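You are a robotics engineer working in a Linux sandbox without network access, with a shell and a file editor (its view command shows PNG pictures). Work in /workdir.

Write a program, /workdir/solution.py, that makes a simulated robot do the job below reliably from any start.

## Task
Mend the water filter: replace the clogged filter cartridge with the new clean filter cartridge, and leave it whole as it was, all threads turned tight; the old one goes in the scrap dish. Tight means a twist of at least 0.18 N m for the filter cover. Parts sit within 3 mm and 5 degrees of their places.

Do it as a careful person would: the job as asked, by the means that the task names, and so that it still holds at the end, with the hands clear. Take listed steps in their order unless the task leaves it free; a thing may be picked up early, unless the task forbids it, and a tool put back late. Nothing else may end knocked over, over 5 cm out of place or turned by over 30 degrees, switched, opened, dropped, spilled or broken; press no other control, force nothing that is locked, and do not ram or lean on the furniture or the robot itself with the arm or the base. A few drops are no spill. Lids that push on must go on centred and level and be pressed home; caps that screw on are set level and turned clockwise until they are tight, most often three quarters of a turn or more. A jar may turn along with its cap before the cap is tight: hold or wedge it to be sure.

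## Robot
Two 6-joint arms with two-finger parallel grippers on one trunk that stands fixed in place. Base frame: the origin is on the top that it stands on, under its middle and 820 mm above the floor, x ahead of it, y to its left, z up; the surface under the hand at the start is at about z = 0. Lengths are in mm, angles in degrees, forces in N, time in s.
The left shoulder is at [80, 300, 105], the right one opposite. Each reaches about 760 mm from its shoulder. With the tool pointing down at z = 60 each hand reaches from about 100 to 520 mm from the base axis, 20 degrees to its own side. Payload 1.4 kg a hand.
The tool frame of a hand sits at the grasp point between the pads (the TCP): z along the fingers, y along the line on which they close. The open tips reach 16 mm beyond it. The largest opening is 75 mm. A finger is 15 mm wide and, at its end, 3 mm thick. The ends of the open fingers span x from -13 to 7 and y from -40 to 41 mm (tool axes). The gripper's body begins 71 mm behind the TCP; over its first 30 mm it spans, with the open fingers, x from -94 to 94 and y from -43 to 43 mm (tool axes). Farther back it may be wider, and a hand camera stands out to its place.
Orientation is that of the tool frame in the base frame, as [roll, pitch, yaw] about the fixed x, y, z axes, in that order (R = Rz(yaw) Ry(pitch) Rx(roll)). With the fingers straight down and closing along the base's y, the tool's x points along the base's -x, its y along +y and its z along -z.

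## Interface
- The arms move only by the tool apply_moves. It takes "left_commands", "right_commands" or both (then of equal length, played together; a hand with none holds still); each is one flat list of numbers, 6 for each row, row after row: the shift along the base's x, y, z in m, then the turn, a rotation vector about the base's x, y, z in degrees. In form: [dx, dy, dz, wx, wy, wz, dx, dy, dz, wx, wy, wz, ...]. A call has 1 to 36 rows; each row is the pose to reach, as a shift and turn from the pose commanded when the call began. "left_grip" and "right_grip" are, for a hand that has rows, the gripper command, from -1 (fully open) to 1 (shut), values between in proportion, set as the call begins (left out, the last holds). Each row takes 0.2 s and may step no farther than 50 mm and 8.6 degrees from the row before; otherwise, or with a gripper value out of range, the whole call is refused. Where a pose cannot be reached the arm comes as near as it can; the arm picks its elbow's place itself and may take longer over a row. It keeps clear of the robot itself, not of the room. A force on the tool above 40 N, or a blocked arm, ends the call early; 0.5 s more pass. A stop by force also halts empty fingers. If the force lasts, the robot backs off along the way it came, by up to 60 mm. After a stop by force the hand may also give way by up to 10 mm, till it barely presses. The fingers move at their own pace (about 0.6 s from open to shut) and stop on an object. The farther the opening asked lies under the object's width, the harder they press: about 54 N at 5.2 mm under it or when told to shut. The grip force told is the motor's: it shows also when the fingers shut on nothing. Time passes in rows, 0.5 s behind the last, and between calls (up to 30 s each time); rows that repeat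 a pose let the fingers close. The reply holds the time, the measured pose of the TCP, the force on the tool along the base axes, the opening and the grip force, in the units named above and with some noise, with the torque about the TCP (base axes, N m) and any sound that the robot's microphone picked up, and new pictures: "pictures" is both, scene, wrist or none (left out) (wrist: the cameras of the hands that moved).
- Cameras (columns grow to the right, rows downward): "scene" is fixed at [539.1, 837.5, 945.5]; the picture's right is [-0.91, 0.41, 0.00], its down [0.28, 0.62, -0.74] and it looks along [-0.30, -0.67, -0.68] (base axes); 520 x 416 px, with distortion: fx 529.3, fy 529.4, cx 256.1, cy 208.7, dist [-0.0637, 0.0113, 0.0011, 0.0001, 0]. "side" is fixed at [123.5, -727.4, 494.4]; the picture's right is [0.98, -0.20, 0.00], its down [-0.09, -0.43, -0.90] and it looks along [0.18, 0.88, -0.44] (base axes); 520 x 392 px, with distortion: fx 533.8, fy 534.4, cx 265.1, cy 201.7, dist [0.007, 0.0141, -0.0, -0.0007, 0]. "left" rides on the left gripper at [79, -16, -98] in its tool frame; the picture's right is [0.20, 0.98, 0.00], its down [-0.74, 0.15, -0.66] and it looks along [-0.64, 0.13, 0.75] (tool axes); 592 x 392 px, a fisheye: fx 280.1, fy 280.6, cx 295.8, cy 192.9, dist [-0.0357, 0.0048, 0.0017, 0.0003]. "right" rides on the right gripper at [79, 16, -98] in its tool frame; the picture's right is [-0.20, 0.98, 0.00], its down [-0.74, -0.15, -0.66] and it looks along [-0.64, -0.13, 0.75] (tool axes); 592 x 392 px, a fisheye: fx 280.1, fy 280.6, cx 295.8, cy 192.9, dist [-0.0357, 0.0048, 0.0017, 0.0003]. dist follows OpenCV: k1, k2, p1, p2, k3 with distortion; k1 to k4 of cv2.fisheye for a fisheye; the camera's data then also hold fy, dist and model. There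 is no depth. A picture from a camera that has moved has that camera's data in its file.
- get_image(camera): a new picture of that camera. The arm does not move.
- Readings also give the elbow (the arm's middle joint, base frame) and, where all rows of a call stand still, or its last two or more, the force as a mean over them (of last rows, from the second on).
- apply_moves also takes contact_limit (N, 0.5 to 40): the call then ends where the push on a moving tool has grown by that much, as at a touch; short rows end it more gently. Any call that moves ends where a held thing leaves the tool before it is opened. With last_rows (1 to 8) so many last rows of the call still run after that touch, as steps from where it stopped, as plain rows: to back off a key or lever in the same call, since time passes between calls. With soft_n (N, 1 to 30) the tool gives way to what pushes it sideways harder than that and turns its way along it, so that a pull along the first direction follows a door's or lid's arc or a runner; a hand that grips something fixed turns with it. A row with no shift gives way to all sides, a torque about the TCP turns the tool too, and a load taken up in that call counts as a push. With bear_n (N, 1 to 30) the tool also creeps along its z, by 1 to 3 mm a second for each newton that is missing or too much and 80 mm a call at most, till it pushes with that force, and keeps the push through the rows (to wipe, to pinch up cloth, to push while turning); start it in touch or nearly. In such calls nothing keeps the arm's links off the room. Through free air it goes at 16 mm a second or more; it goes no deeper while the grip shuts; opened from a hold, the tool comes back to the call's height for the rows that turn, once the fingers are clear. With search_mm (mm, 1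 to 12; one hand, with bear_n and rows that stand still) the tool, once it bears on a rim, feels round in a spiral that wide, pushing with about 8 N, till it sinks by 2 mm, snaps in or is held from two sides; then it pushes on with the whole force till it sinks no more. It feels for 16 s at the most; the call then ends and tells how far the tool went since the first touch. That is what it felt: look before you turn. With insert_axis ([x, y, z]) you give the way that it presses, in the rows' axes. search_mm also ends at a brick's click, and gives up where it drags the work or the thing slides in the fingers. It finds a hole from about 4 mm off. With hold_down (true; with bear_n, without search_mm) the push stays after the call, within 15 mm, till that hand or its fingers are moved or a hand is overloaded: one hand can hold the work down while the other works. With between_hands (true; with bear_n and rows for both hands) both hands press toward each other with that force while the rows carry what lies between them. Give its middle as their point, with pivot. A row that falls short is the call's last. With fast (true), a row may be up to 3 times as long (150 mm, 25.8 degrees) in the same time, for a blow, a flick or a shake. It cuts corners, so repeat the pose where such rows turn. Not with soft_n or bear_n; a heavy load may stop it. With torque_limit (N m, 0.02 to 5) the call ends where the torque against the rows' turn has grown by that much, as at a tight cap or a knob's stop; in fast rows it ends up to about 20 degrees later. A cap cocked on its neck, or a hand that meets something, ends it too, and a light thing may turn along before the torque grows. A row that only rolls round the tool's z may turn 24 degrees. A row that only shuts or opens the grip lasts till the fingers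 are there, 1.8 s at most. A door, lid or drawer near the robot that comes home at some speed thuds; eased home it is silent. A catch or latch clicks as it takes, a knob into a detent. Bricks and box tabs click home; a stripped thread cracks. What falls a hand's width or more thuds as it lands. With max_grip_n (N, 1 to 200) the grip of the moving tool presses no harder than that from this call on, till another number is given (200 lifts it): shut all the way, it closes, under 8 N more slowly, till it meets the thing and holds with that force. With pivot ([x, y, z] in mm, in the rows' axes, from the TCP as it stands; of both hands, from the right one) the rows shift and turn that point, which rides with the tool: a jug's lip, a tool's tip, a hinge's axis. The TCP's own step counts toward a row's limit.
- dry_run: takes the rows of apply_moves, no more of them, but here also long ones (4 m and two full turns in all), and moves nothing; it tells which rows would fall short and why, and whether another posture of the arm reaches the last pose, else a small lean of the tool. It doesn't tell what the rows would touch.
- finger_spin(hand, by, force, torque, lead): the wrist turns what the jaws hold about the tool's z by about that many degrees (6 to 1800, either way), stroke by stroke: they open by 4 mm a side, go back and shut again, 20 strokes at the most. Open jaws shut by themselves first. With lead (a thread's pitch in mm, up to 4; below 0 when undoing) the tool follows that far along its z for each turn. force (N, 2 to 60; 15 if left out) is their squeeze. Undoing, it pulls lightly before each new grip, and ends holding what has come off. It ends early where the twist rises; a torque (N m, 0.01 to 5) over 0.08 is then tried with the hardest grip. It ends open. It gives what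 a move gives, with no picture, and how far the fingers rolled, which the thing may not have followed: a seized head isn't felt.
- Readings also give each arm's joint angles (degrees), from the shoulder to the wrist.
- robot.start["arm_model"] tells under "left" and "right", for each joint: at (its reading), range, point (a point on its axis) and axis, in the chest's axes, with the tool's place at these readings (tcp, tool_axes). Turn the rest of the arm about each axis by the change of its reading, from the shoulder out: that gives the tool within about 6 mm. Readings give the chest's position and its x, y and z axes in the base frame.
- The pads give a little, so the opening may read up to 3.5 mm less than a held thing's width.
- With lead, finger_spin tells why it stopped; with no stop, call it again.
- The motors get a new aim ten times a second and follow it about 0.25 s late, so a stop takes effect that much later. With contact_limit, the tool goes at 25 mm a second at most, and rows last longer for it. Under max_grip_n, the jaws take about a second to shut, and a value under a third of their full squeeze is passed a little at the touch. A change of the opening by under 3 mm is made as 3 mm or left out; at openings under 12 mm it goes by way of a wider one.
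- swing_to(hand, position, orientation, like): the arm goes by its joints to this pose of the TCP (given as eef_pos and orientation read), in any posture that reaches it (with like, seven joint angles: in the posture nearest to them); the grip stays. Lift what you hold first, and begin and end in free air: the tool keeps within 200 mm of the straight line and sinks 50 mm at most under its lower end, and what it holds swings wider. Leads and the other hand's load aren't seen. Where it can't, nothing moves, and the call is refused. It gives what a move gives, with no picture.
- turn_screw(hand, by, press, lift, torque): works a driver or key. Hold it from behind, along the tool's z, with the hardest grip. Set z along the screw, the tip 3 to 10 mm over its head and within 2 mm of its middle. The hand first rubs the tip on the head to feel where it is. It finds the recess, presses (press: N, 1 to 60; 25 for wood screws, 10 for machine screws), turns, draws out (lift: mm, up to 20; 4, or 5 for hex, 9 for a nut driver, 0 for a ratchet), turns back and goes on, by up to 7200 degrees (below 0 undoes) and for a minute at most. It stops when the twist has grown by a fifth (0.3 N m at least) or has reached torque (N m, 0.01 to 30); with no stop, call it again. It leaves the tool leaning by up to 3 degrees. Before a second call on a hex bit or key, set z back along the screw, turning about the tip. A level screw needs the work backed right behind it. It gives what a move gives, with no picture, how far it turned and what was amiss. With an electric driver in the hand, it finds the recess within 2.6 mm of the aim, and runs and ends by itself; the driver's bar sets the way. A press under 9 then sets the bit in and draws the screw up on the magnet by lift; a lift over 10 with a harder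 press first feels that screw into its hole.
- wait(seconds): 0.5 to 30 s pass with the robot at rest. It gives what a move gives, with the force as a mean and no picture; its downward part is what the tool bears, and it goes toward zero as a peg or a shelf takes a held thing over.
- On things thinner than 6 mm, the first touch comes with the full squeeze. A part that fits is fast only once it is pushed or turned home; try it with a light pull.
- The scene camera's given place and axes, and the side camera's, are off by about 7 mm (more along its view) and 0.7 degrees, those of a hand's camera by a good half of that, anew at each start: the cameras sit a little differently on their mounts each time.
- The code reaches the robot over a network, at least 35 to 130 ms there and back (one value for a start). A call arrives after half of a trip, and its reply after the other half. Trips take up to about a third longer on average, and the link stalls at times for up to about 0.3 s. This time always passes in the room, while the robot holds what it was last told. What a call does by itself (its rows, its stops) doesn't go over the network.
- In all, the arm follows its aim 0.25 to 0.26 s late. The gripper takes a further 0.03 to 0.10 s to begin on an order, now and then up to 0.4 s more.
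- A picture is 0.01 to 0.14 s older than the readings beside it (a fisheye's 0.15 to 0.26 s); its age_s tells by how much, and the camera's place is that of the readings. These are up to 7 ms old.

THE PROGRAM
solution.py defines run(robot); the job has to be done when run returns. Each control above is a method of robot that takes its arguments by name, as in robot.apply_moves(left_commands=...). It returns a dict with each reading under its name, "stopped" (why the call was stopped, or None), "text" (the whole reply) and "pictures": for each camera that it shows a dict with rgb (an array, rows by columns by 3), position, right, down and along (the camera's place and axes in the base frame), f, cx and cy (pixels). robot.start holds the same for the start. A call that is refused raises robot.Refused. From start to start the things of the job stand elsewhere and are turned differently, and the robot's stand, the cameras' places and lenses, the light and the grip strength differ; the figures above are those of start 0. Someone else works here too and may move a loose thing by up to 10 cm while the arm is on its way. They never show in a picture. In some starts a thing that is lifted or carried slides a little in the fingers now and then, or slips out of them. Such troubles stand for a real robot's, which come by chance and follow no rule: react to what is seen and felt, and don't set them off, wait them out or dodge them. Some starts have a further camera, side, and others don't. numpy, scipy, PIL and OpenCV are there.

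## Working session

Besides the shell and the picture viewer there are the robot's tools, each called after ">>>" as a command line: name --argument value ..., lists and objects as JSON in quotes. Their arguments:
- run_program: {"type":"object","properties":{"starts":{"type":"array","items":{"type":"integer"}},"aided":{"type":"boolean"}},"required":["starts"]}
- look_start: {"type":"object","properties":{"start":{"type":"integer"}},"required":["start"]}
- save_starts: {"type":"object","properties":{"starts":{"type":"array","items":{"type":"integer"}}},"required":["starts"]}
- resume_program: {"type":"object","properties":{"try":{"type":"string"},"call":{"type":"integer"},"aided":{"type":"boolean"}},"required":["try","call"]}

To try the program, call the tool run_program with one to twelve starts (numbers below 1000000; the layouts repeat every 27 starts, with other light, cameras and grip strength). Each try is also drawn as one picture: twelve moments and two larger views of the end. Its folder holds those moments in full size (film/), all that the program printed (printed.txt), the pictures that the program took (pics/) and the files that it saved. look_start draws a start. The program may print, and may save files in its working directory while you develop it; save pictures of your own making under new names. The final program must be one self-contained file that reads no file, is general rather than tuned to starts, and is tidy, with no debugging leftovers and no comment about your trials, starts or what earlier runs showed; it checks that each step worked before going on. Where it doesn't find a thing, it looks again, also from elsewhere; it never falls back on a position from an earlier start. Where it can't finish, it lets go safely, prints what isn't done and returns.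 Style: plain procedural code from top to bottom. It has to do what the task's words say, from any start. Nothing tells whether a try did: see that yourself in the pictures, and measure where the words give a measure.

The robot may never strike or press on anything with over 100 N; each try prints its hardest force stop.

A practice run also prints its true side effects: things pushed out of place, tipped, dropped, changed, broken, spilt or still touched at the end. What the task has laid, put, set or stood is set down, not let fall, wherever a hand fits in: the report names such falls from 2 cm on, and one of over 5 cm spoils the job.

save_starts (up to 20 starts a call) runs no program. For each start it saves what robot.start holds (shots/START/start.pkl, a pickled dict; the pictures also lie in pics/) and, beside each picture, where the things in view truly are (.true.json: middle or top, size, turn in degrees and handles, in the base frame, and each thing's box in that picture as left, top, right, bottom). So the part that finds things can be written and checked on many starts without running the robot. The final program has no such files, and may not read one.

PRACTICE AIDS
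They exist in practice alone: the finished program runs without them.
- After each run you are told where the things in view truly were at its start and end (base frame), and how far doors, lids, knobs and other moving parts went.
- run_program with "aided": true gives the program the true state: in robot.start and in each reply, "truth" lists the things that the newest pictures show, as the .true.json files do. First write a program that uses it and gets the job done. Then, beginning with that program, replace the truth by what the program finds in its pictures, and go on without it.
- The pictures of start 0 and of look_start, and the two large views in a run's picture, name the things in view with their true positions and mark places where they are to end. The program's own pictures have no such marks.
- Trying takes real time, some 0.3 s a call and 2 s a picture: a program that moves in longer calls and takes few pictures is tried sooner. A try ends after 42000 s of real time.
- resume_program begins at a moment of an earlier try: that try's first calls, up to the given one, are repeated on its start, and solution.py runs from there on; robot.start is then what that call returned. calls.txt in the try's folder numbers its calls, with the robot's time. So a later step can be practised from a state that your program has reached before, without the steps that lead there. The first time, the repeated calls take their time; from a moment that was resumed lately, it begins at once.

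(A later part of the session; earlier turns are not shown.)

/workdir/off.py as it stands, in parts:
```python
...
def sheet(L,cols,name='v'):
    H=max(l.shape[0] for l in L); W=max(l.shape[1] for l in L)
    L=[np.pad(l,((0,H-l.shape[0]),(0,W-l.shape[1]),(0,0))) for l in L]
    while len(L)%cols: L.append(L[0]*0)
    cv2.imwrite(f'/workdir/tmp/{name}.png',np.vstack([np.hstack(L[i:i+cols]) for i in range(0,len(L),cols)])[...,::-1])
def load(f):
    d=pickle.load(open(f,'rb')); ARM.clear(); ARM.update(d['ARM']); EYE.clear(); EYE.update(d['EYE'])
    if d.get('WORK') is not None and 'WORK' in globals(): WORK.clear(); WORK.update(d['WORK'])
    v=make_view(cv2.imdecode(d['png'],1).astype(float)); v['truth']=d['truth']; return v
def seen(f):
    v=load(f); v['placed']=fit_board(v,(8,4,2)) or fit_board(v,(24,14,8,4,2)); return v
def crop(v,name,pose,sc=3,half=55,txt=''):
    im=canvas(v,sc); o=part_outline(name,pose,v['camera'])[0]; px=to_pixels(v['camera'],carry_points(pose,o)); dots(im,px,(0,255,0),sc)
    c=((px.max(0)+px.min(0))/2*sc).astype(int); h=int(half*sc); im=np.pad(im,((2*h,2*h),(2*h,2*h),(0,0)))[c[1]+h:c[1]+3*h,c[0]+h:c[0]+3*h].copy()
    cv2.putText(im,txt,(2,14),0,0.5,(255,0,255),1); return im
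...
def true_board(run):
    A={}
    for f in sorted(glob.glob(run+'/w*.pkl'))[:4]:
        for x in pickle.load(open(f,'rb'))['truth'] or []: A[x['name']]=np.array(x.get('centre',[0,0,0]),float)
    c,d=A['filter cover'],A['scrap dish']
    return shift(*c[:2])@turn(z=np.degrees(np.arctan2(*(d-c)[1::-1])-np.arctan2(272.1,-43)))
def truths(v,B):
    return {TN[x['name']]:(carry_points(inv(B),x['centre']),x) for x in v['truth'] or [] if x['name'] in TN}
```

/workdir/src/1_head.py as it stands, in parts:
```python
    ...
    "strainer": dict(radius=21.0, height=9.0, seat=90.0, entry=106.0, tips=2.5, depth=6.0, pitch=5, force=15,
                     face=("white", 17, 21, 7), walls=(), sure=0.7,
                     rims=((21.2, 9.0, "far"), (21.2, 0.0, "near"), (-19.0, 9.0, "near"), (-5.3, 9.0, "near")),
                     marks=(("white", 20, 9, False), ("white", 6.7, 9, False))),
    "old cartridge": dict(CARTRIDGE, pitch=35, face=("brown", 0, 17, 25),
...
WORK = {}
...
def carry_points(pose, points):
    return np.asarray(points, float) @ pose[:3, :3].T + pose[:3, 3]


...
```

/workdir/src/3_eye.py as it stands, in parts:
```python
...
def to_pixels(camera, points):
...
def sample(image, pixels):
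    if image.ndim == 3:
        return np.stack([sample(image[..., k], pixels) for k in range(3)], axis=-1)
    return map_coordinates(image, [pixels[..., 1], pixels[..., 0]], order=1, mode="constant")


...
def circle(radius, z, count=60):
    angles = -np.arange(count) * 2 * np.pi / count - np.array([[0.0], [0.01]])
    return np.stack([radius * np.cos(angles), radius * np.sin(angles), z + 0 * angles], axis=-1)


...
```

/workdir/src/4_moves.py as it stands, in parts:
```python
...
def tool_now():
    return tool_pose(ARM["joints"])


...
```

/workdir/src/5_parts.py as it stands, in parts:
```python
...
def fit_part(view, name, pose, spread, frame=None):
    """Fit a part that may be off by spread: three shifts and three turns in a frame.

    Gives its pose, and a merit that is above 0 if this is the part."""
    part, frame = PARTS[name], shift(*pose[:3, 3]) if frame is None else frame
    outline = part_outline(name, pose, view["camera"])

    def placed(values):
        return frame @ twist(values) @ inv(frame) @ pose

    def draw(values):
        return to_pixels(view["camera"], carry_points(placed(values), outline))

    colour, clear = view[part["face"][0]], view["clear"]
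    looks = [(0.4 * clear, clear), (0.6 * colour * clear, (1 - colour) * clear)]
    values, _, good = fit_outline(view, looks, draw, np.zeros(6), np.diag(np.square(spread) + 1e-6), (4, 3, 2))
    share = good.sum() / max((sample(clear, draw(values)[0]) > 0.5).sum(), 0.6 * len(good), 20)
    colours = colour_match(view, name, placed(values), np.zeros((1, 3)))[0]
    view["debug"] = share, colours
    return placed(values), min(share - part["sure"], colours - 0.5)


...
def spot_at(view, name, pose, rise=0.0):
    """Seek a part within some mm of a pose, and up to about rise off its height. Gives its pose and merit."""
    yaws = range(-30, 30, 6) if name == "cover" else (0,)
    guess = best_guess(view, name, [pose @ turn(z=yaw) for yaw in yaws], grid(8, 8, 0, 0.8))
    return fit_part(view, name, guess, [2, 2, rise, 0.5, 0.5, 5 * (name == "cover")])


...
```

```bash
cd /workdir && cat src/6_hands.py src/7_job.py dev.py build.sh sm.sh lg.sh
```

```text
# ---------------------------------------------------------------- planning around the things on the board

def yaw_of(hand):
    return np.degrees(np.arctan2(-hand[0, 1], hand[1, 1]))


def held_pose():
    return tool_now() @ WORK["in hand"]


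def standing():
    """All that stands on the board, as rows of x, y, radius and top."""
    things = [(0, 0, HOUSING_RADIUS, HOUSING_TOP), (0, 0, 55, BLOCK[2]), (*WORK["dish"], 70, DISH_TOP), *PEGS]
    for name, pose in WORK["at"].items():
        if name != WORK["held"]:
            things.append((*pose[:2, 3], PARTS[name]["radius"], pose[2, 3] + PARTS[name]["height"]))
    return np.array(things, float)


def room_for(hand, gap):
    """How far the fingers and the gripper's body stay from everything but what is right under the tool."""
    body = strokes([(94, y, -71) for y in (-43, 43)] + [(-94, y, -71) for y in (43, -43)] + [(94, -43, -71)], 10)[0]
    points = carry_points(hand, np.vstack([body] + [strokes(outline, 5)[0] for outline in finger_outlines(gap)]))
    things = standing()
    things = things[norm(things[:, :2] - hand[:2, 3], axis=1) > 30]
    apart = norm(points[:, None, :2] - things[:, :2], axis=2) - things[:, 2]
    return np.maximum(apart, points[:, None, 2] - things[:, 3]).min()


def best_hand(hands, gap, rise):
    """The first of these poses that the arm reaches, also higher by rise, with room around it. Else the roomiest."""
    best = (-np.inf, None)
    for hand in hands:
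        if joints_for(hand) is not None and joints_for(shift(z=rise) @ hand) is not None:
            room = room_for(hand, gap)
            if room > 10:
                return hand
            if room > best[0]:
                best = room, hand
    return best[1]


def opening(name):
    return min(2 * PARTS[name]["radius"] + 14, FULL_GAP)


def grasp_pose(name, pose, yaw, pitch):
    part, lean = PARTS[name], np.radians(pitch)
    height = part["tips"] + part["depth"] / 2 * np.cos(lean) + 7 * np.sin(lean)
    return hand_pose(pose[:3, 3] + [0, 0, height], yaw, pitch) @ shift(z=part["depth"] / 2 - TIP)


def plan_grasp(name):
    pose = WORK["at"][name]
    yaws = outward(pose[:3, 3]) + np.array(YAW_CHOICES)
    hands = (grasp_pose(name, pose, yaw, pitch) for pitch in range(PARTS[name]["pitch"], 55, 6) for yaw in yaws)
    grasp = best_hand(hands, opening(name), 25)
    if grasp is None:
        raise Trouble(f"the {name} is out of reach")
    return grasp


def plan_release(place, rise=15):
    """The hand's pose that stands the held part upright at a place, or None."""
    hand = shift(*place) @ inv(WORK["in hand"])
    turns = outward(place) + np.array(YAW_CHOICES) - yaw_of(hand)
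    return best_hand((shift(*place) @ turn(z=by) @ inv(WORK["in hand"]) for by in turns), opening(WORK["held"]), rise)


def free_spot(wish):
    """A place on the mat for the held part, clear of everything, within reach and near the wished one."""
    part, things = PARTS[WORK["held"]], standing()
    edge = part["radius"] + 15
    spots = np.mgrid[MAT[0] + edge:MAT[1] - edge:6, MAT[2] + edge:MAT[3] - edge:6].reshape(2, -1).T
    needed = things[:, 2] + part["radius"] + 20 + 0.35 * np.maximum(things[:, 3] - MAT_Z, part["height"])
    spare = np.minimum(norm(spots[:, None] - things[:, :2], axis=2) - needed, 0).min(axis=1)
    for spot in spots[np.argsort(0.1 * norm(spots - wish, axis=1) - spare)[:300:3]]:
        if plan_release((*spot, MAT_Z), 25) is not None:
            return np.r_[spot, MAT_Z]
    raise Trouble(f"there is no room for the {WORK['held']}")


def travel(robot, pose):
    """Go to a pose by way of a height that clears everything on the board."""
    floor = max(standing()[:, 3].max(), MAT_Z + PARTS["cover"]["height"]) + 12
    here = tool_now()
    hang = max(TIP + 2, (here - held_pose())[2, 3] if WORK["held"] else 0)
    if norm((here - pose)[:2, 3]) > 15 or abs(wrap(yaw_of(here) - yaw_of(pose))) > 20:
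        for end in (here, pose):
            if end[2, 3] < floor + hang - 3:
                move(robot, shift(z=floor + hang - end[2, 3]) @ end)
    move(robot, pose)


# ---------------------------------------------------------------- handling the parts

def find_part(robot, name):
    """Look for a part where it was last, then all over the mat and from other places."""
    view = look(robot)
    pose = spot_part(view, name, WORK["at"][name], 12)
    if pose is None and name == "old cartridge":
        pose = WORK["at"][name]
    for station in (None, *STATIONS):
        if pose is not None:
            break
        if station is not None:
            travel(robot, hand_pose((*station, 170), outward(station), 12))
            view = look(robot)
        pose = spot_part(view, name, shift(0, 70, MAT_Z), 290)
    if pose is None:
        raise Trouble(f"the {name} is not to be found")
    WORK["at"][name] = pose


def check_hold(view, spread):
    """See where the held part sits between the fingers."""
    name, hand = WORK["held"], tool_now()
    pose, share = fit_part(view, name, held_pose(), spread, shift(*hand[:3, 3]) @ turn(z=yaw_of(hand)))
    if share > 0.5:
        WORK["in hand"] = inv(hand) @ pose
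    return share


def pick_up(robot, name):
    part = PARTS[name]
    hover = shift(z=max(part["height"] - part["tips"] + 8, 22))
    for _ in range(5):
        grasp = plan_grasp(name)
        travel(robot, hover @ grasp)
        set_gap(robot, opening(name))
        expected = WORK["at"][name]
        find_part(robot, name)
        if norm((WORK["at"][name] - expected)[:3, 3]) > 12:
            continue
        grasp = plan_grasp(name)
        if norm((tool_now() - grasp)[:2, 3]) > 2.5:
            move(robot, hover @ grasp)
        move(robot, shift(z=1.5) @ grasp, step=6)
        trim(robot, (0, 0, TIP), carry_points(grasp, (0, 0, TIP)), 1.3, 0.15 * part["depth"])
        set_gap(robot, 0, part["force"])
        if -6 < ARM["gap"] - 2 * part["radius"] < 3:
            seat = inv(tool_now()) @ WORK["at"][name]
            WORK.update({"held": name, "in hand": shift(y=-seat[1, 3]) @ seat})
            check_hold(look(robot), [1.5, 0.7, 0, 0, 0, 3 * (name == "cover")])
            return
        set_gap(robot, opening(name))
        move(robot, hover @ grasp)
    raise Trouble(f"the {name} could not be gripped")


def let_go(robot, place):
    name = WORK["held"]
    part = PARTS[name]
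    WORK["at"][name] = shift(*place) @ turn(z=rotation_vector(held_pose())[2])
    say("release", held_pose()[:3, 3], place, ARM["reply"]["right_contact_force"])
    WORK["held"] = None
    set_gap(robot, opening(name))
    move(robot, shift(z=max(part["height"] - part["tips"] + 8, 22)) @ tool_now(), step=8)
    spot_part(look(robot), name, WORK["at"][name], 12)


def lower_onto(robot, level):
    """Let the held part down till it rests at a level. Tells whether it got there."""
    for _ in range(3):
        sink(robot, held_pose()[2, 3] - level + 4)
        if held_pose()[2, 3] < level + 1.5:
            return True
    return False


def stand_down(robot, place):
    travel(robot, shift(z=25) @ plan_release(place))
    check_hold(look(robot), [1, 0.3, 2, 0, 2, 0])
    move(robot, shift(z=4) @ plan_release(place), step=5)
    lower_onto(robot, place[2])
    let_go(robot, np.r_[held_pose()[:2, 3], place[2]])


def line_up(robot, place):
    """Hold the part so, a little above a place, that the shoulder alone will bring it there."""
    for attempt in range(6):
        hand = plan_release(place)
        if hand is None:
            raise Trouble(f"the {WORK['held']} cannot be brought to its place")
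        above = tool_pose(joints_for(hand) - shoulder_turn(joints_for(hand), 7))
        goal = carry_points(above, WORK["in hand"][:3, 3])
        miss = held_pose()[:3, 3] - goal
        say("miss", miss, lean_of(inv(above) @ tool_now()))
        if norm(miss) > 8 or lean_of(inv(above) @ tool_now()) > 2:
            travel(robot, above)
        elif attempt and norm(miss[:2]) < 0.9 and abs(miss[2]) < 3:
            return
        else:
            trim(robot, WORK["in hand"][:3, 3], goal, 0.45, 2.0)
        check_hold(look(robot), [1, 0.3, 1.5, 0, 1, 0])


def set_into(robot, place, entry):
    """Line the held part up above the height entry, and let it down to its place. Tells whether it got there."""
    for _ in range(3):
        line_up(robot, (*place[:2], entry - 2))
        sink(robot, min(held_pose()[2, 3] - place[2] + 4, 18))
        say("sunk to", held_pose()[:3, 3], ARM["reply"]["right_contact_force"])
        if held_pose()[2, 3] < entry - 3:
            if held_pose()[2, 3] > place[2] + 10:
                move(robot, shift(z=3) @ plan_release(place), step=4, free=False)
            if held_pose()[2, 3] < place[2] + 1 or lower_onto(robot, place[2]):
                return True
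        move(robot, shift(z=entry + 5 - held_pose()[2, 3]) @ tool_now(), step=4, free=False)
    return False


# ---------------------------------------------------------------- the steps of the job

def park_left_arm(robot):
    robot.apply_moves(left_commands=np.outer(eased(12), [-0.09, 0.1, 0.09, 0, -22, 0]).ravel().tolist())


def survey(robot):
    """Find the board, and learn the errors of the arm and the camera from several views of it."""
    move(robot, shift(z=40) @ tool_now())
    for point, yaw in (((220, -210, 190), 20), ((200, -60, 200), 40), ((250, -300, 200), 60)):
        move(robot, hand_pose(point, yaw, 12))
        if find_board(take_view(robot)):
            break
    else:
        raise Trouble("the filter's board is not to be found")
    calibrated = 0
    for point, yaw in (((-50, -60, 175), 10), ((-50, -30, 175), 80), ((-30, -10, 170), 45)):
        move(robot, hand_pose(point, yaw, 12))
        view = look(robot)
        calibrated += fit_fingers(view)
        dish = spot_dish(view)
        if dish is not None:
            WORK["dish"] = dish
        pose = spot_part(view, "new cartridge", shift(0, 70, MAT_Z), 290)
        if pose is not None:
            WORK["at"]["new cartridge"] = pose
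    say('calibrated', calibrated, EYE['errors'][6:18])


def see_cover(robot):
    """Measure the cover on the housing."""
    view = look(robot)
    steps = np.mgrid[-4:4.1:0.7, -4:4.1:0.7, 0:1].reshape(3, -1).T
    guess = best_guess(view, "cover", WORK["at"]["cover"], steps, range(-30, 30, 5))
    return fit_part(view, "cover", guess, [1.5, 1.5, 3, 1, 1, 4])


def turn_cover(robot, by, step=16, **options):
    """Take the cover and turn it by up to so many degrees, following the thread. Gives the angle it went."""
    cover = WORK["at"]["cover"]
    grasp = grasp_pose("cover", cover, outward((0, 0)) - by / 2, PARTS["cover"]["pitch"])
    set_gap(robot, FULL_GAP)
    move(robot, grasp, step=22)
    fitted, share = see_cover(robot)
    set_gap(robot, 0)
    first = yaw_of(tool_now())
    z = np.clip(cover[2, 3] + THREAD_PITCH * by / 360, SHUT_Z, FREE_Z)
    move(robot, shift(z=z - cover[2, 3] - 2 * (by < 0)) @ turn(z=by) @ grasp, step=step, free=False, **options)
    turned = wrap(yaw_of(tool_now()) - first)
    say('stroke', fitted[:3, 3], rotation_vector(fitted), round(share,2), 'gap', ARM['gap'], 'turned', round(turned,1), ARM['reply']['right_torque'], ARM['reply']['right_contact_force'], tool_now()[:3,3])
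    z = np.clip(cover[2, 3] + THREAD_PITCH * turned / 360, SHUT_Z, FREE_Z)
    WORK["at"]["cover"] = shift(z=z) @ turn(z=rotation_vector(fitted)[2] + turned)
    return turned


def tighten(robot):
    """Turn the gripped cover on in small steps till its twist is well above the one asked for."""
    grasp, joints = tool_now(), ARM["joints"]
    for angle in range(3, 25, 3):
        joints = leaning_reach(turn(z=-angle) @ grasp, joints)
        send(robot, [joints] * 2)
        pause(robot)
        say("twist", angle, ARM["reply"]["right_torque"])
        if ARM["reply"]["right_torque"][2] > 0.5:
            return True
    return False


def job(robot):
    stack = SEAT_Z + CARTRIDGE["face"]
    WORK.update({"held": None, "in hand": np.eye(4), "at": {
        "cover": shift(z=SHUT_Z), "old cartridge": shift(z=SEAT_Z), "strainer": shift(z=stack),
        "gasket": shift(z=stack + 9)}})
    park_left_arm(robot)
    survey(robot)
    move(robot, shift(z=56) @ grasp_pose("cover", WORK["at"]["cover"], outward((0, 0)) - 80, 10))
    look(robot)
    for _ in range(8):
        turn_cover(robot, 160)
    set_gap(robot, FULL_GAP)
    move(robot, shift(z=56) @ tool_now())
    for name, wish in (("cover", (50, 110)), ("gasket", (-30, -100)), ("strainer", (-60, 90))):
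        pick_up(robot, name)
        stand_down(robot, free_spot(wish))
    pick_up(robot, "old cartridge")
    stand_down(robot, (*WORK["dish"] - [5, 15], DISH_FLOOR))
    travel(robot, hand_pose((0, 0, 125), outward((0, 0)), 0))
    housing = fit_part(look(robot), "housing", np.eye(4), [1.5, 1.5, 0, 0, 0, 0])[0]
    pick_up(robot, "new cartridge")
    if set_into(robot, (*housing[:2, 3], SEAT_Z), HOUSING_TOP):
        let_go(robot, (0, 0, SEAT_Z))
        stub = spot_part(look(robot), "new cartridge", shift(z=SEAT_Z), 6)
        stub = (housing if stub is None else stub)[:2, 3]
        for name, z in (("strainer", stack), ("gasket", stack + 9)):
            pick_up(robot, name)
            if not set_into(robot, (*stub, z), SEAT_Z + 76):
                raise Trouble(name)
            let_go(robot, (*stub, z))
        pick_up(robot, "cover")
        if set_into(robot, (*housing[:2, 3], FREE_Z), HOUSING_TOP):
            WORK["at"]["cover"] = shift(z=FREE_Z) @ turn(z=rotation_vector(held_pose())[2])
            WORK["held"] = None
            for k in range(10):
                if turn_cover(robot, -160, torque_limit=0.25) > -150 or ARM["stop"]:
                    break
            say("TIGHT", tighten(robot))
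            set_gap(robot, FULL_GAP)
            say("DONE", see_cover(robot)[0][:3, 3])
            move(robot, shift(z=56) @ tool_now())


def run(robot):
    set_up_arm(robot)
    set_up_eye(robot)
    WORK.clear()
    try:
        job(robot)
    except Trouble as trouble:
        say("TROUBLE", trouble)
    except Slipped:
        say("SLIPPED", WORK["held"], held_pose()[:3, 3], ARM["gap"])
        spot = held_pose()[:2, 3]
        WORK["held"] = None
        set_gap(robot, FULL_GAP)
        look(robot)
        move(robot, hand_pose((*spot, 170), outward(spot), 10))
        look(robot)
import pickle, copy, sys
np.set_printoptions(precision=2,suppress=True,linewidth=170)
_take=take_view; _N=[0]; LOG=open('log.txt','w')
def say(*a):
    print(f"[{ARM['reply']['t']:.0f} c{_C[0]}]",*a,file=LOG); LOG.flush()
_C=[0]
def take_view(robot):
    g=robot.get_image(camera="right"); raw=g["pictures"]["right"]["rgb"]
    st=dict(png=cv2.imencode('.png',raw)[1],ARM={k:v for k,v in ARM.items() if k!='reply'},EYE={k:(v if k!='lens' else {a:b for a,b in v.items() if a!='rgb'}) for k,v in EYE.items()},truth=g.get('truth'),WORK=globals().get('WORK'),call=_C[0])
    pickle.dump(st,open(f'w{_N[0]:03d}.pkl','wb'))
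    t=[x for x in (g.get('truth') or []) if any(w in x['name'] for w in ('filter c','gasket','strainer','housing','scrap dish'))]
    B=inv(EYE['board']@twist(EYE['errors'][:6]))
    say('view',_N[0],'by',sys._getframe(3).f_code.co_name,'tool',tool_pose(ARM['joints'])[:3,3].round(1),'gap',ARM['gap'],*[f"{x['name'].replace('filter ','').replace(' cartridge','').replace('water ','')}:{[int(c) for c in x['centre']]}t{x.get('tilt')}" for x in t])
    _N[0]+=1
    return make_view(raw.astype(float))
class Spy:
    def __init__(s,r): s.r=r; s.start=r.start; s.Refused=r.Refused
    def __getattr__(s,n):
        f=getattr(s.r,n)
        def g(**k):
            _C[0]+=1; r=f(**k)
            for l in r['text'].split('\n'):
                if n!='get_image' and l.strip() and not l.startswith(('left_','right_','chest','t:','truth','picture','right joints allow')): say('TXT',n,l[:250])
            if r.get('stopped'): say('STOPPED',r['stopped'])
            return r
        return g
def _brief(x):
    if isinstance(x,np.ndarray) and x.shape==(4,4): return f"{x[:3,3].round(1)}r{rotation_vector(x).round(0)}"
    if isinstance(x,tuple): return '('+' '.join(_brief(y) for y in x)+')'
    if isinstance(x,(float,np.floating)): return f'{x:.2f}'
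    if isinstance(x,(dict,Spy)): return ''
    return str(x)
def _wrap(n,extra=None):
    f=globals().get(n)
    if f is None: return
    def g(*a,**k):
        r=f(*a,**k); say(n,*[_brief(x) for x in a if isinstance(x,str)],'->',_brief(r),*(extra(r) if extra else ())); return r
    globals()[n]=g
_wrap('spot_part'); _wrap('spot_dish')
_wrap('check_hold',lambda r:(WORK['held'],'in hand',WORK['in hand'][:3,3].round(1),'world',_brief(tool_now()@WORK['in hand'])))
_wrap('pick_up'); _wrap('let_go')
_look=look
def look(robot):
    v=_look(robot)
    if not v['placed'] or v['share'][0]<50: say('BOARD',v['placed'],v['share'])
    return v
_run=run
def run(robot): _run(Spy(robot))
_follow=follow
def follow(robot,path,free=True,**o):
    q0=ARM['joints'].copy(); r=_follow(robot,path,free,**o); e=ARM['joints']-path[-1]
    say('  follow',len(path),'free' if free else 'PRESS','d',(path[-1]-q0).round(0),'e',e,'mm',(forward(ARM['joints'])-forward(path[-1]))[:3,3].round(1),'lag',ARM['lag']); return r
def restore(robot,f):
    d=pickle.load(open(f,'rb')); ARM.update(d['ARM']); EYE.update(d['EYE']); WORK.update(d['WORK']); ARM['reply']={'t':0}; take_readings(robot.wait(seconds=0.5))
#!/bin/bash
# build.sh [extra files...]: concatenates the parts
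cd /workdir; cat src/[0-9]_*.py "$@" > solution.py; python3 -m py_compile solution.py
#!/bin/bash
# sm.sh run-number: one summary per start
for d in $(ls -d runs/$1_start* | sort -t t -k3 -n); do echo "== $d $(tail -1 $d/calls.txt | cut -d' ' -f1-3)"; grep -E "TROUBLE|SLIPPED|TIGHT|DONE|TXT|BOARD False|NOTE" $d/log.txt | grep -v "left joints allow\|torque grew" | cut -c1-${2:-170}; grep -v "^$" $d/printed.txt | tail -3 | cut -c1-200; done
#!/bin/bash
# lg.sh dir [from-pattern]: log without view lines
grep -v "\] view \|  follow" $1/log.txt | cut -c1-${2:-200}
```

```bash
cd /workdir && cat off.py t9.py v.py; ls runs | tail -30
```

```text
Run 019 start 0: whole pipeline worked. Cover torque rises 0.053 Nm/deg (0.04 per commanded deg), no strip up to 1.74 Nm.
# offline helpers
import pickle,glob,sys,time,os,json
import numpy as np,cv2
for f in sorted(glob.glob('/workdir/src/[0-9]_*.py')): exec(compile(open(f).read(),f,'exec'))
np.set_printoptions(precision=2,suppress=True,linewidth=170)
class Fake:
    def __init__(s,start): s.start=start
def begin(n):
    r=Fake(pickle.load(open(f'/workdir/shots/{n}/start.pkl','rb'))); set_up_arm(r); set_up_eye(r); return r
def old_view(f):
    d=pickle.load(open(f,'rb')); take_readings(d['r']); return make_view(d['pic']['rgb'].astype(float))
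def canvas(view,sc=2):
    return cv2.resize(np.clip(view['raw'],0,255).astype(np.uint8),None,fx=sc,fy=sc,interpolation=cv2.INTER_CUBIC)
def dots(im,px,col,sc=2,r=1):
    for p in np.reshape(px,(-1,2)):
        if np.all(np.abs(p)<3000): cv2.circle(im,tuple(int(round(((v+.5)*sc-.5)*8)) for v in p),r*8,col,-1,cv2.LINE_AA,3)
def sheet(L,cols,name='v'):
    H=max(l.shape[0] for l in L); W=max(l.shape[1] for l in L)
    L=[np.pad(l,((0,H-l.shape[0]),(0,W-l.shape[1]),(0,0))) for l in L]
    while len(L)%cols: L.append(L[0]*0)
    cv2.imwrite(f'/workdir/tmp/{name}.png',np.vstack([np.hstack(L[i:i+cols]) for i in range(0,len(L),cols)])[...,::-1])
def load(f):
    d=pickle.load(open(f,'rb')); ARM.clear(); ARM.update(d['ARM']); EYE.clear(); EYE.update(d['EYE'])
    if d.get('WORK') is not None and 'WORK' in globals(): WORK.clear(); WORK.update(d['WORK'])
    v=make_view(cv2.imdecode(d['png'],1).astype(float)); v['truth']=d['truth']; return v
def seen(f):
    v=load(f); v['placed']=fit_board(v,(8,4,2)) or fit_board(v,(24,14,8,4,2)); return v
def crop(v,name,pose,sc=3,half=55,txt=''):
    im=canvas(v,sc); o=part_outline(name,pose,v['camera'])[0]; px=to_pixels(v['camera'],carry_points(pose,o)); dots(im,px,(0,255,0),sc)
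    c=((px.max(0)+px.min(0))/2*sc).astype(int); h=int(half*sc); im=np.pad(im,((2*h,2*h),(2*h,2*h),(0,0)))[c[1]+h:c[1]+3*h,c[0]+h:c[0]+3*h].copy()
    cv2.putText(im,txt,(2,14),0,0.5,(255,0,255),1); return im
TN={'filter cover':'cover','clean filter cartridge':'new cartridge','clogged filter cartridge':'old cartridge','mesh strainer':'strainer','filter gasket':'gasket'}
def true_board(run):
    A={}
    for f in sorted(glob.glob(run+'/w*.pkl'))[:4]:
        for x in pickle.load(open(f,'rb'))['truth'] or []: A[x['name']]=np.array(x.get('centre',[0,0,0]),float)
    c,d=A['filter cover'],A['scrap dish']
    return shift(*c[:2])@turn(z=np.degrees(np.arctan2(*(d-c)[1::-1])-np.arctan2(272.1,-43)))
def truths(v,B):
    return {TN[x['name']]:(carry_points(inv(B),x['centre']),x) for x in v['truth'] or [] if x['name'] in TN}
from off import *
from multiprocessing import Pool
def one(run):
    B=true_board(run); out=[]
    F=sorted(glob.glob(run+'/w*.pkl'))
    for f in F[1:4]+F[13:56:2]:
        v=seen(f); T=truths(v,B); WORK.setdefault('dish',np.array([-43,272.]))
        for n in PARTS:
            if n==WORK['held']: continue
            p,m=spot_standing(v,n,(MAT_Z,BLOCK[2],DISH_FLOOR,0))
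            t=T.get(n); low=t is not None and t[1]['foot_top_z'][0]<20
            if low:
                P=shift(*t[0][:2],t[1]['foot_top_z'][0]); vis=sample(v['open'],to_pixels(v['camera'],carry_points(P,part_outline(n,P,v['camera'])[0]))).mean(); d=norm(t[0]-v['camera'][:3,3])
            if p is not None and not (low and norm(p[:2,3]-t[0][:2])<8): out.append(('FALSE',n,f[9:],p[:3,3],round(m,2),t and t[0]))
            elif low and vis>0.9 and d<280:
                if p is None: q=spot_at(v,n,P); out.append(('MISS',n,f[9:],round(d),round(q[1],2),np.array(v['debug'])))
                else: out.append(('hit',n,m))
            if t is not None and not low and n in WORK['at'] and max(WORK['at'][k][2,3] for k in WORK['at'] if k!=WORK['held'])==WORK['at'][n][2,3] and WORK['at']['cover'][2,3]<20 and not WORK['held'] and norm(tool_now()[:2,3])<15:
                out.append(('axis',n,spot_at(v,n,WORK['at'][n],2)[1]))
    return out
R=sum(Pool(2).map(one,sorted(glob.glob('runs/021_start*'))),[])
for r in R:
    if r[0] in('FALSE','MISS'): print(*r)
for k in ('hit','axis'):
  for n in PARTS:
    m=[r[2] for r in R if r[0]==k and r[1]==n]
    if m: print(k,n,len(m),np.percentile(m,[0,10,50]))
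import sys,pickle,numpy as np,cv2
from PIL import Image
# usage: v.py scale cols files...
sc=float(sys.argv[1]); cols=int(sys.argv[2]); L=[]
for f in sys.argv[3:]:
    box=None
    if ':' in f: f,b=f.split(':'); box=[int(x) for x in b.split(',')]
    d=pickle.load(open(f,'rb')) if f.endswith('pkl') else None
    im=(d['pic']['rgb'] if 'pic' in d else cv2.imdecode(d['png'],1)) if d else np.array(Image.open(f).convert('RGB'))
    if box: im=im[box[1]:box[3],box[0]:box[2]]
    L.append(cv2.resize(im,None,fx=sc,fy=sc,interpolation=cv2.INTER_CUBIC if sc>1 else cv2.INTER_AREA))
H=max(l.shape[0] for l in L); W=max(l.shape[1] for l in L)
L=[np.pad(l,((0,H-l.shape[0]),(0,W-l.shape[1]),(0,0))) for l in L]
while len(L)%cols: L.append(L[0]*0)
Image.fromarray(np.vstack([np.hstack(L[i:i+cols]) for i in range(0,len(L),cols)])).save('tmp/v.png')
003_start0
004_start0
005_start0
006_start0
007_start0
008_start0
009_start0
010_start4
011_start1
012_start1
013_start12
013_start21
013_start4
014_start0
015_start0
016_start0
017_start0
017_start4
018_start4
019_start0
020_start0
021_start1
021_start12
021_start2
021_start3
021_start4
021_start5
021_start6
021_start7
```

View /workdir/start0/pics/000_scene.png

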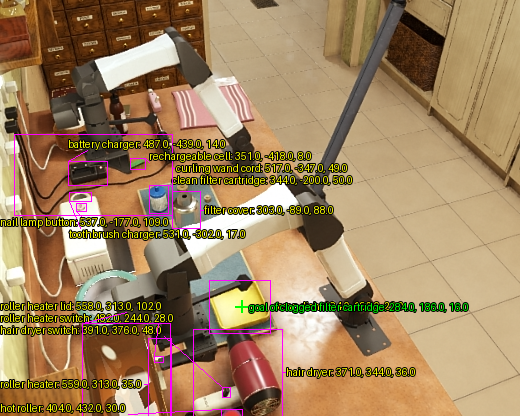

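```bash
cd /workdir && cat > t10.py <<'EOF'
from off import *
from multiprocessing import Pool
def one(run):
    B=true_board(run); out=[]; ims=[]
    F=sorted(glob.glob(run+'/w*.pkl'))
    for f in F[13:]:
        d=pickle.load(open(f,'rb'))
        W=d['WORK']
        if W['held'] or 'strainer' not in W['at']: continue
        v=seen(f); T=truths(v,B)
        p=WORK['at']['strainer']
        if norm((tool_now()-p)[:2,3])>25: continue
        if p[2,3]>50 and (WORK['at']['gasket'][2,3]>50 or WORK['at']['cover'][2,3]>40): continue
        q,m=spot_at(v,'strainer',p,2*(p[2,3]>50))
        vals=[]
        for r in (20,6.7):
            px=to_pixels(v['camera'],carry_points(q,circle(r,9,16)[0])); c=np.log(sample(v['rgb'],px)); vals.append(np.r_[np.median(c[:,0]-c[:,1]),np.median(c[:,1]),np.median(c[:,2]-c[:,1]),sample(v['white'],px).mean()])
        out.append((f[5:],q[:3,3],round(m,2),np.array(v['debug']),*vals)); ims.append(crop(v,'strainer',q,2,60,f[9:]))
    return out,ims
R=Pool(2).map(one,sorted(glob.glob('runs/021_start*')+glob.glob('runs/019_start*')))
for o,_ in R:
    for r in o: print(*r)
sheet([i for _,ims in R for i in ims[:3]],6)
EOF
python3 t10.py
```

```text
019_start0/w021.pkl [ 0.47 -1.91 90.85] 0.05 [0.95 0.55] [ 0.12  0.29 -0.06  0.95] [ 0.16  0.06 -0.11  0.42]
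019_start0/w024.pkl [-58.81  88.25  12.  ] 0.29 [0.99 0.81] [ 0.12  0.44 -0.02  0.76] [ 0.13  0.31 -0.04  0.97]
019_start0/w036.pkl [-58.81  88.19  12.  ] 0.3 [1.   0.88] [ 0.11  0.46 -0.02  0.85] [ 0.12  0.42 -0.03  1.  ]
019_start0/w041.pkl [-0.78 -0.63 90.34] 0.07 [0.98 0.57] [ 0.13  0.28 -0.07  0.94] [ 0.14  0.1  -0.09  0.45]
019_start0/w042.pkl [-0.74 -0.58 90.25] 0.06 [0.99 0.56] [ 0.12  0.28 -0.07  0.94] [ 0.14  0.1  -0.09  0.44]
021_start1/w021.pkl [ 0.48  0.39 90.3 ] 0.1 [0.97 0.6 ] [ 0.11  0.39 -0.04  0.98] [ 0.17  0.07 -0.11  0.47]
021_start1/w024.pkl [-64.91  88.32  12.  ] 0.28 [0.98 0.97] [ 0.14  0.45 -0.03  0.97] [ 0.14  0.41 -0.04  1.  ]
021_start1/w036.pkl [-64.87  88.21  12.  ] 0.29 [0.99 0.92] [ 0.13  0.49 -0.02  0.91] [ 0.14  0.39 -0.04  1.  ]
021_start1/w042.pkl [-0.36 -1.16 89.93] -0.09 [1.   0.41] [ 0.14  0.35 -0.04  0.96] [ 0.16 -0.11 -0.08  0.23]
021_start12/w021.pkl [-0.07 -0.26 90.21] 0.13 [0.98 0.63] [ 0.11  0.31 -0.04  0.95] [ 0.13  0.08 -0.08  0.53]
021_start12/w024.pkl [-58.54  87.34  12.  ] 0.29 [0.99 0.95] [0.1  0.49 0.02 0.94] [0.1  0.46 0.02 1.  ]
021_start12/w037.pkl [-58.57  87.13  12.  ] 0.29 [0.99 0.96] [0.1  0.48 0.01 0.96] [0.1  0.46 0.01 0.98]
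021_start12/w041.pkl [-1.73 -0.67 90.25] 0.06 [0.99 0.56] [ 0.11  0.3  -0.04  0.91] [ 0.11 -0.05 -0.05  0.44]
021_start2/w021.pkl [-1.    0.1  90.24] 0.14 [0.98 0.64] [ 0.15  0.37 -0.09  0.96] [ 0.17  0.17 -0.12  0.53]
021_start2/w024.pkl [-64.45  88.34  12.  ] 0.28 [0.98 0.8 ] [ 0.13  0.45 -0.05  0.83] [ 0.18  0.24 -0.12  0.8 ]
021_start2/w037.pkl [-64.45  88.41  12.  ] 0.29 [0.99 0.82] [ 0.08  0.5  -0.03  0.78] [ 0.16  0.34 -0.09  0.95]
021_start2/w042.pkl [-0.78  0.06 90.05] 0.05 [0.95 0.55] [ 0.15  0.33 -0.11  0.91] [ 0.17  0.1  -0.12  0.44]
021_start3/w021.pkl [ 0.68 -0.61 90.34] -0.05 [0.98 0.45] [ 0.13  0.34 -0.08  0.97] [ 0.19 -0.01 -0.15  0.28]
021_start3/w024.pkl [-58.65  89.77  12.  ] 0.29 [0.99 0.89] [0.12 0.51 0.   0.86] [ 0.14  0.41 -0.02  1.  ]
021_start3/w037.pkl [-58.71  89.68  12.  ] 0.29 [0.99 0.88] [0.12 0.52 0.01 0.85] [ 0.13  0.45 -0.    1.  ]
021_start3/w042.pkl [-0.55 -0.17 90.38] 0.07 [0.97 0.57] [ 0.13  0.36 -0.06  0.94] [ 0.15  0.06 -0.09  0.45]
021_start4/w021.pkl [ 0.25 -1.02 90.08] 0.08 [1.   0.58] [ 0.1   0.33 -0.05  0.92] [ 0.15  0.1  -0.11  0.47]
021_start4/w024.pkl [-64.44  64.94  12.  ] 0.3 [1.   0.86] [ 0.09  0.45 -0.01  0.88] [0.09 0.46 0.   0.86]
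021_start4/w037.pkl [-64.25  65.15  12.  ] 0.3 [1.   0.92] [0.1  0.44 0.   0.93] [ 0.1   0.41 -0.01  0.94]
021_start4/w041.pkl [-0.01 -0.29 90.24] 0.16 [0.97 0.66] [ 0.1   0.33 -0.04  0.82] [ 0.12  0.15 -0.06  0.61]
021_start5/w021.pkl [ 0.01 -0.86 90.63] 0.06 [0.92 0.56] [ 0.15  0.37 -0.08  0.97] [ 0.19  0.12 -0.15  0.42]
021_start5/w023.pkl [ 0.3   0.16 90.4 ] 0.14 [0.98 0.64] [ 0.14  0.43 -0.06  1.  ] [ 0.19  0.13 -0.12  0.52]
021_start5/w024.pkl [ 0.   -0.2  91.06] 0.12 [0.82 0.78] [ 0.11  0.48 -0.03  0.98] [ 0.16  0.26 -0.09  0.73]
021_start6/w021.pkl [-1.42 -1.32 91.04] 0.11 [0.95 0.61] [ 0.13  0.31 -0.08  0.97] [ 0.17  0.15 -0.12  0.49]
021_start6/w024.pkl [-62.6   87.62  12.  ] 0.29 [0.99 0.91] [ 0.13  0.5  -0.02  0.89] [ 0.14  0.46 -0.03  0.99]
021_start6/w037.pkl [-62.76  87.4   12.  ] 0.3 [1.   0.93] [ 0.11  0.55 -0.    0.92] [ 0.12  0.54 -0.01  1.  ]
021_start6/w043.pkl [ 0.29 -1.18 90.93] -0.03 [0.98 0.47] [ 0.13  0.31 -0.08  0.96] [ 0.16 -0.03 -0.1   0.31]
021_start7/w021.pkl [-0.15 -0.91 90.81] 0.01 [0.96 0.51] [ 0.15  0.33 -0.08  0.92] [ 0.18  0.09 -0.12  0.38]
021_start7/w024.pkl [-63.95  87.31  12.  ] 0.27 [0.97 0.93] [ 0.12  0.47 -0.02  0.96] [ 0.14  0.37 -0.04  0.93]
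```

View /workdir/tmp/v.png

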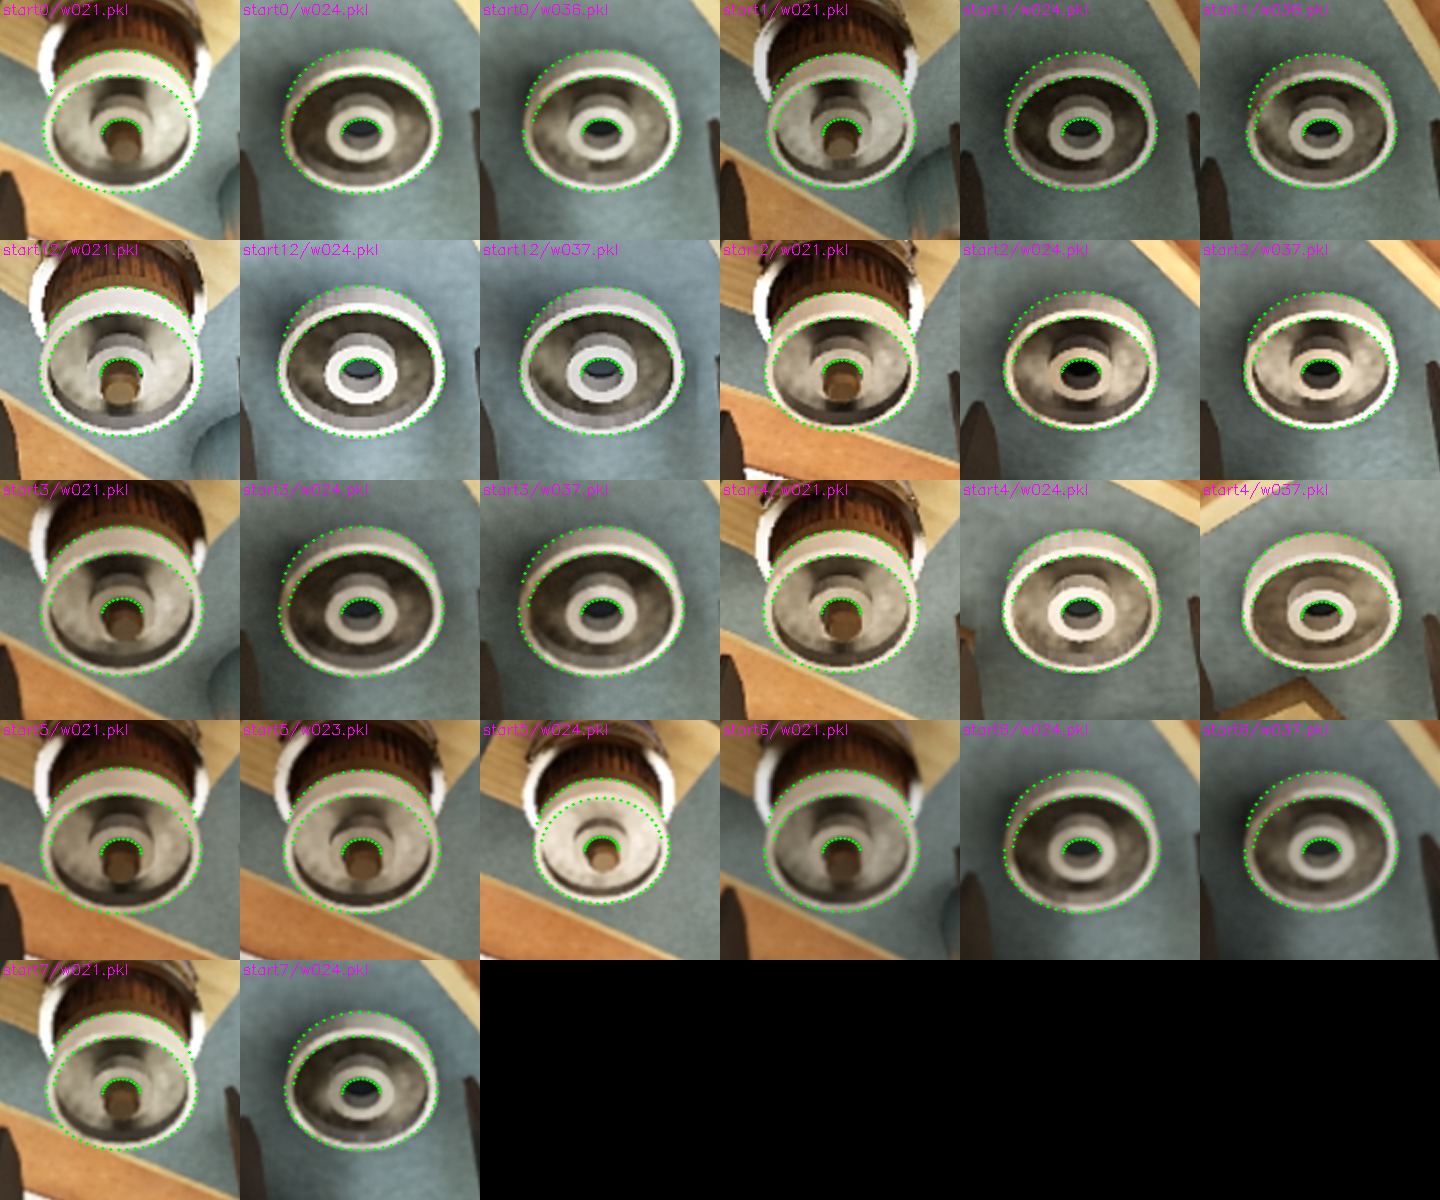

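```bash
cd /workdir && python3 - <<'EOF'
import re
p='src/1_head.py'; s=open(p).read()
s=s.replace('marks=(("white", 20, 9, False), ("white", 6.7, 9, False))),','marks=(("white", 20, 9, False), ("not mat", 13, 4, False), ("not red", 10, 12, False))),')
open(p,'w').write(s)
p='src/5_parts.py'; s=open(p).read()
s=s.replace('min(share - part["sure"], colours - 0.5)','min(share - part["sure"], 5 * (colours - 0.5))')
open(p,'w').write(s)
EOF
time python3 t9.py; python3 t10.py | awk '{print $1,$2,$3,$4,$5,$6,$7,$8}' | head -40
```

```text
MISS strainer start12/w029.pkl 239 -0.09 [0.96 0.48]
MISS old cartridge start12/w047.pkl 213 0.31 [0.86 0.73]
FALSE strainer start2/w043.pkl [136.27 317.85  -0.  ] 0.04 [-1.    0.03 95.  ]
MISS cover start4/w025.pkl 260 0.45 [0.9  0.81]
MISS strainer start4/w029.pkl 231 -1.34 [0.96 0.23]
MISS strainer start4/w033.pkl 232 -0.83 [0.97 0.33]
MISS strainer start4/w035.pkl 237 -0.91 [0.97 0.32]
MISS gasket start4/w037.pkl 273 -0.26 [0.98 0.45]
MISS cover start7/w025.pkl 271 -0.03 [0.85 0.49]
hit cover 17 [0.03 0.17 0.39]
hit gasket 11 [0.3  0.3  0.36]
hit strainer 28 [0.18 0.2  0.23]
hit old cartridge 4 [0.3  0.31 0.32]
hit new cartridge 54 [0.2  0.27 0.34]
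axis gasket 9 [0.3  0.32 0.36]
axis strainer 12 [-0.09  0.22  0.28]
axis old cartridge 7 [0.07 0.12 0.19]
axis new cartridge 6 [0.28 0.28 0.3 ]
019_start0/w021.pkl [ 0.47 -1.91 90.85] 0.25 [0.95 0.66]
019_start0/w024.pkl [-58.81 88.25 12. ] 0.29 [0.99 0.81]
019_start0/w036.pkl [-58.81 88.19 12. ] 0.3 [1. 0.78]
019_start0/w041.pkl [-0.78 -0.63 90.34] 0.28 [0.98 0.81] [
019_start0/w042.pkl [-0.74 -0.58 90.25] 0.29 [0.99 0.81] [
021_start1/w021.pkl [ 0.48 0.39 90.3 ] 0.27 [0.97
021_start1/w024.pkl [-64.91 88.32 12. ] 0.28 [0.98 0.91]
021_start1/w036.pkl [-64.87 88.21 12. ] 0.29 [0.99 0.87]
021_start1/w042.pkl [-0.36 -1.16 89.93] 0.3 [1. 0.73] [
021_start12/w021.pkl [-0.07 -0.26 90.21] 0.28 [0.98 0.7 ]
021_start12/w024.pkl [-58.54 87.34 12. ] 0.29 [0.99 0.86]
021_start12/w037.pkl [-58.57 87.13 12. ] 0.29 [0.99 0.84]
021_start12/w041.pkl [-1.73 -0.67 90.25] 0.29 [0.99 0.8 ]
021_start2/w021.pkl [-1. 0.1 90.24] 0.28 [0.98 0.83] [
021_start2/w024.pkl [-64.45 88.34 12. ] 0.28 [0.98 0.81]
021_start2/w037.pkl [-64.44 88.41 12. ] 0.29 [0.99 0.74]
021_start2/w042.pkl [-0.78 0.06 90.05] 0.25 [0.95 0.87] [
021_start3/w021.pkl [ 0.68 -0.61 90.34] 0.28 [0.98 0.78]
021_start3/w024.pkl [-58.65 89.77 12. ] 0.29 [0.99 0.88]
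021_start3/w037.pkl [-58.71 89.68 12. ] 0.29 [0.99 0.87]
021_start3/w042.pkl [-0.55 -0.17 90.38] 0.27 [0.97 0.75] [
021_start4/w021.pkl [ 0.25 -1.02 90.08] 0.3 [1. 0.72]
021_start4/w024.pkl [-64.44 64.94 12. ] 0.3 [1. 0.7]
021_start4/w037.pkl [-64.25 65.15 12. ] 0.3 [1. 0.89]
021_start4/w041.pkl [-0.01 -0.29 90.24] -0.09 [0.97 0.48] [
021_start5/w021.pkl [ 0.01 -0.86 90.63] 0.22 [0.92 0.86]
021_start5/w023.pkl [ 0.3 0.16 90.4 ] 0.28 [0.98
021_start5/w024.pkl [ 0. -0.2 91.06] 0.12 [0.82 0.81]
021_start6/w021.pkl [-1.42 -1.32 91.04] 0.25 [0.95 0.8 ]
021_start6/w024.pkl [-62.6 87.62 12. ] 0.29 [0.99 0.86]
021_start6/w037.pkl [-62.76 87.4 12. ] 0.3 [1. 0.83]
021_start6/w043.pkl [ 0.29 -1.18 90.93] 0.28 [0.98 0.83]
021_start7/w021.pkl [-0.15 -0.91 90.81] 0.26 [0.96 0.9 ]
021_start7/w024.pkl [-63.95 87.31 12. ] 0.27 [0.97 0.87]
real	1m7.757s
user	2m10.100s
sys	0m1.145s
```

```bash
cd /workdir && python3 - <<'EOF'
import json,glob,numpy as np
f=sorted(glob.glob('shots/0/pics/*.true.json'))[0]
d=json.load(open(f)); print(type(d), (d if isinstance(d,list) else d.get('things',d))[:2] if isinstance(d,list) else list(d)[:5])
for n in range(27):
    T={}
    for f in glob.glob(f'shots/{n}/pics/*.true.json'):
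        d=json.load(open(f)); d=d if isinstance(d,list) else d['things']
        for x in d: T[x['name']]=x
    out=[]
    for k,x in T.items():
        if 'foot_top_z' in x and x['foot_top_z'][1]>105 and 'filter' not in k:
            c=x['centre']; r=max(x['size'][:2])/2
            if c[0]-r<470 and abs(c[1])-r<520: out.append(f"{k} {[int(v) for v in c[:2]]} r{int(r)} top{int(x['foot_top_z'][1])}")
    print(n,out)
EOF
```

```text
<class 'dict'> ['time_s', 'things']
0 []
1 []
2 []
3 []
4 []
5 []
6 []
7 []
8 []
9 []
10 []
11 []
12 []
13 []
14 []
15 []
16 []
17 []
18 []
19 []
20 []
21 []
22 []
23 []
24 []
25 []
26 []
```

```bash
cd /workdir && python3 - <<'EOF'
p='src/1_head.py'; s=open(p).read()
s=s.replace('marks=(("white", 20, 9, False), ("not mat", 13, 4, False), ("not red", 10, 12, False))),','marks=(("white", 20, 9, False), ("not red", 10, 12, False))),').replace('walls=(), sure=0.7,','walls=(), sure=0.75,')
open(p,'w').write(s)
import json,glob,numpy as np
f=sorted(glob.glob('shots/0/pics/*.true.json'))[0]
print(json.load(open(f))['things'][:2])
for n in range(27):
    T={}
    for f in glob.glob(f'shots/{n}/pics/*.true.json'):
        for x in json.load(open(f))['things']: T[x['name']]=x
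    out=[]
    for k,x in T.items():
        if 'centre' in x and 'size' in x and 'filter' not in k:
            c=x['centre']; r=max(x['size'][:2])/2; top=x['foot_top_z'][1] if 'foot_top_z' in x else c[2]+x['size'][2]/2
            if top>85 and c[0]-r<500 and abs(c[1])-r<560: out.append(f"{k} {[int(v) for v in c[:2]]} r{int(r)} top{int(top)}")
    print(n,out)
EOF
python3 t9.py
```

```text
[{'name': 'clean filter cartridge', 'centre': [344.0, -200.0, 50.0], 'size': [42.0, 42.0, 76.0], 'yaw': -95.0, 'tilt': 0, 'foot_top_z': [12.0, 88.0]}, {'name': 'filter cover', 'centre': [303.0, -89.0, 88.0], 'size': [64.0, 64.0, 78.0], 'yaw': -95.0, 'tilt': 0, 'foot_top_z': [49.0, 127.0]}]
0 []
1 []
2 []
3 []
4 []
5 []
6 []
7 []
8 []
9 []
10 []
11 []
12 []
13 []
14 []
15 []
16 []
17 []
18 []
19 []
20 []
21 ['nail lamp [519, -165] r95 top105']
22 []
23 []
24 []
25 []
26 []
MISS old cartridge start12/w047.pkl 213 0.31 [0.86 0.73]
MISS cover start4/w025.pkl 260 0.45 [0.9  0.81]
MISS strainer start4/w029.pkl 231 -0.77 [0.96 0.35]
MISS gasket start4/w037.pkl 273 -0.26 [0.98 0.45]
MISS cover start7/w025.pkl 271 -0.03 [0.85 0.49]
hit cover 17 [0.03 0.17 0.39]
hit gasket 11 [0.3  0.3  0.36]
hit strainer 31 [0.13 0.15 0.19]
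hit old cartridge 4 [0.3  0.31 0.32]
hit new cartridge 54 [0.2  0.27 0.34]
axis gasket 9 [0.3  0.32 0.36]
axis strainer 12 [0.17 0.2  0.23]
axis old cartridge 7 [0.07 0.12 0.19]
axis new cartridge 6 [0.28 0.28 0.3 ]
```

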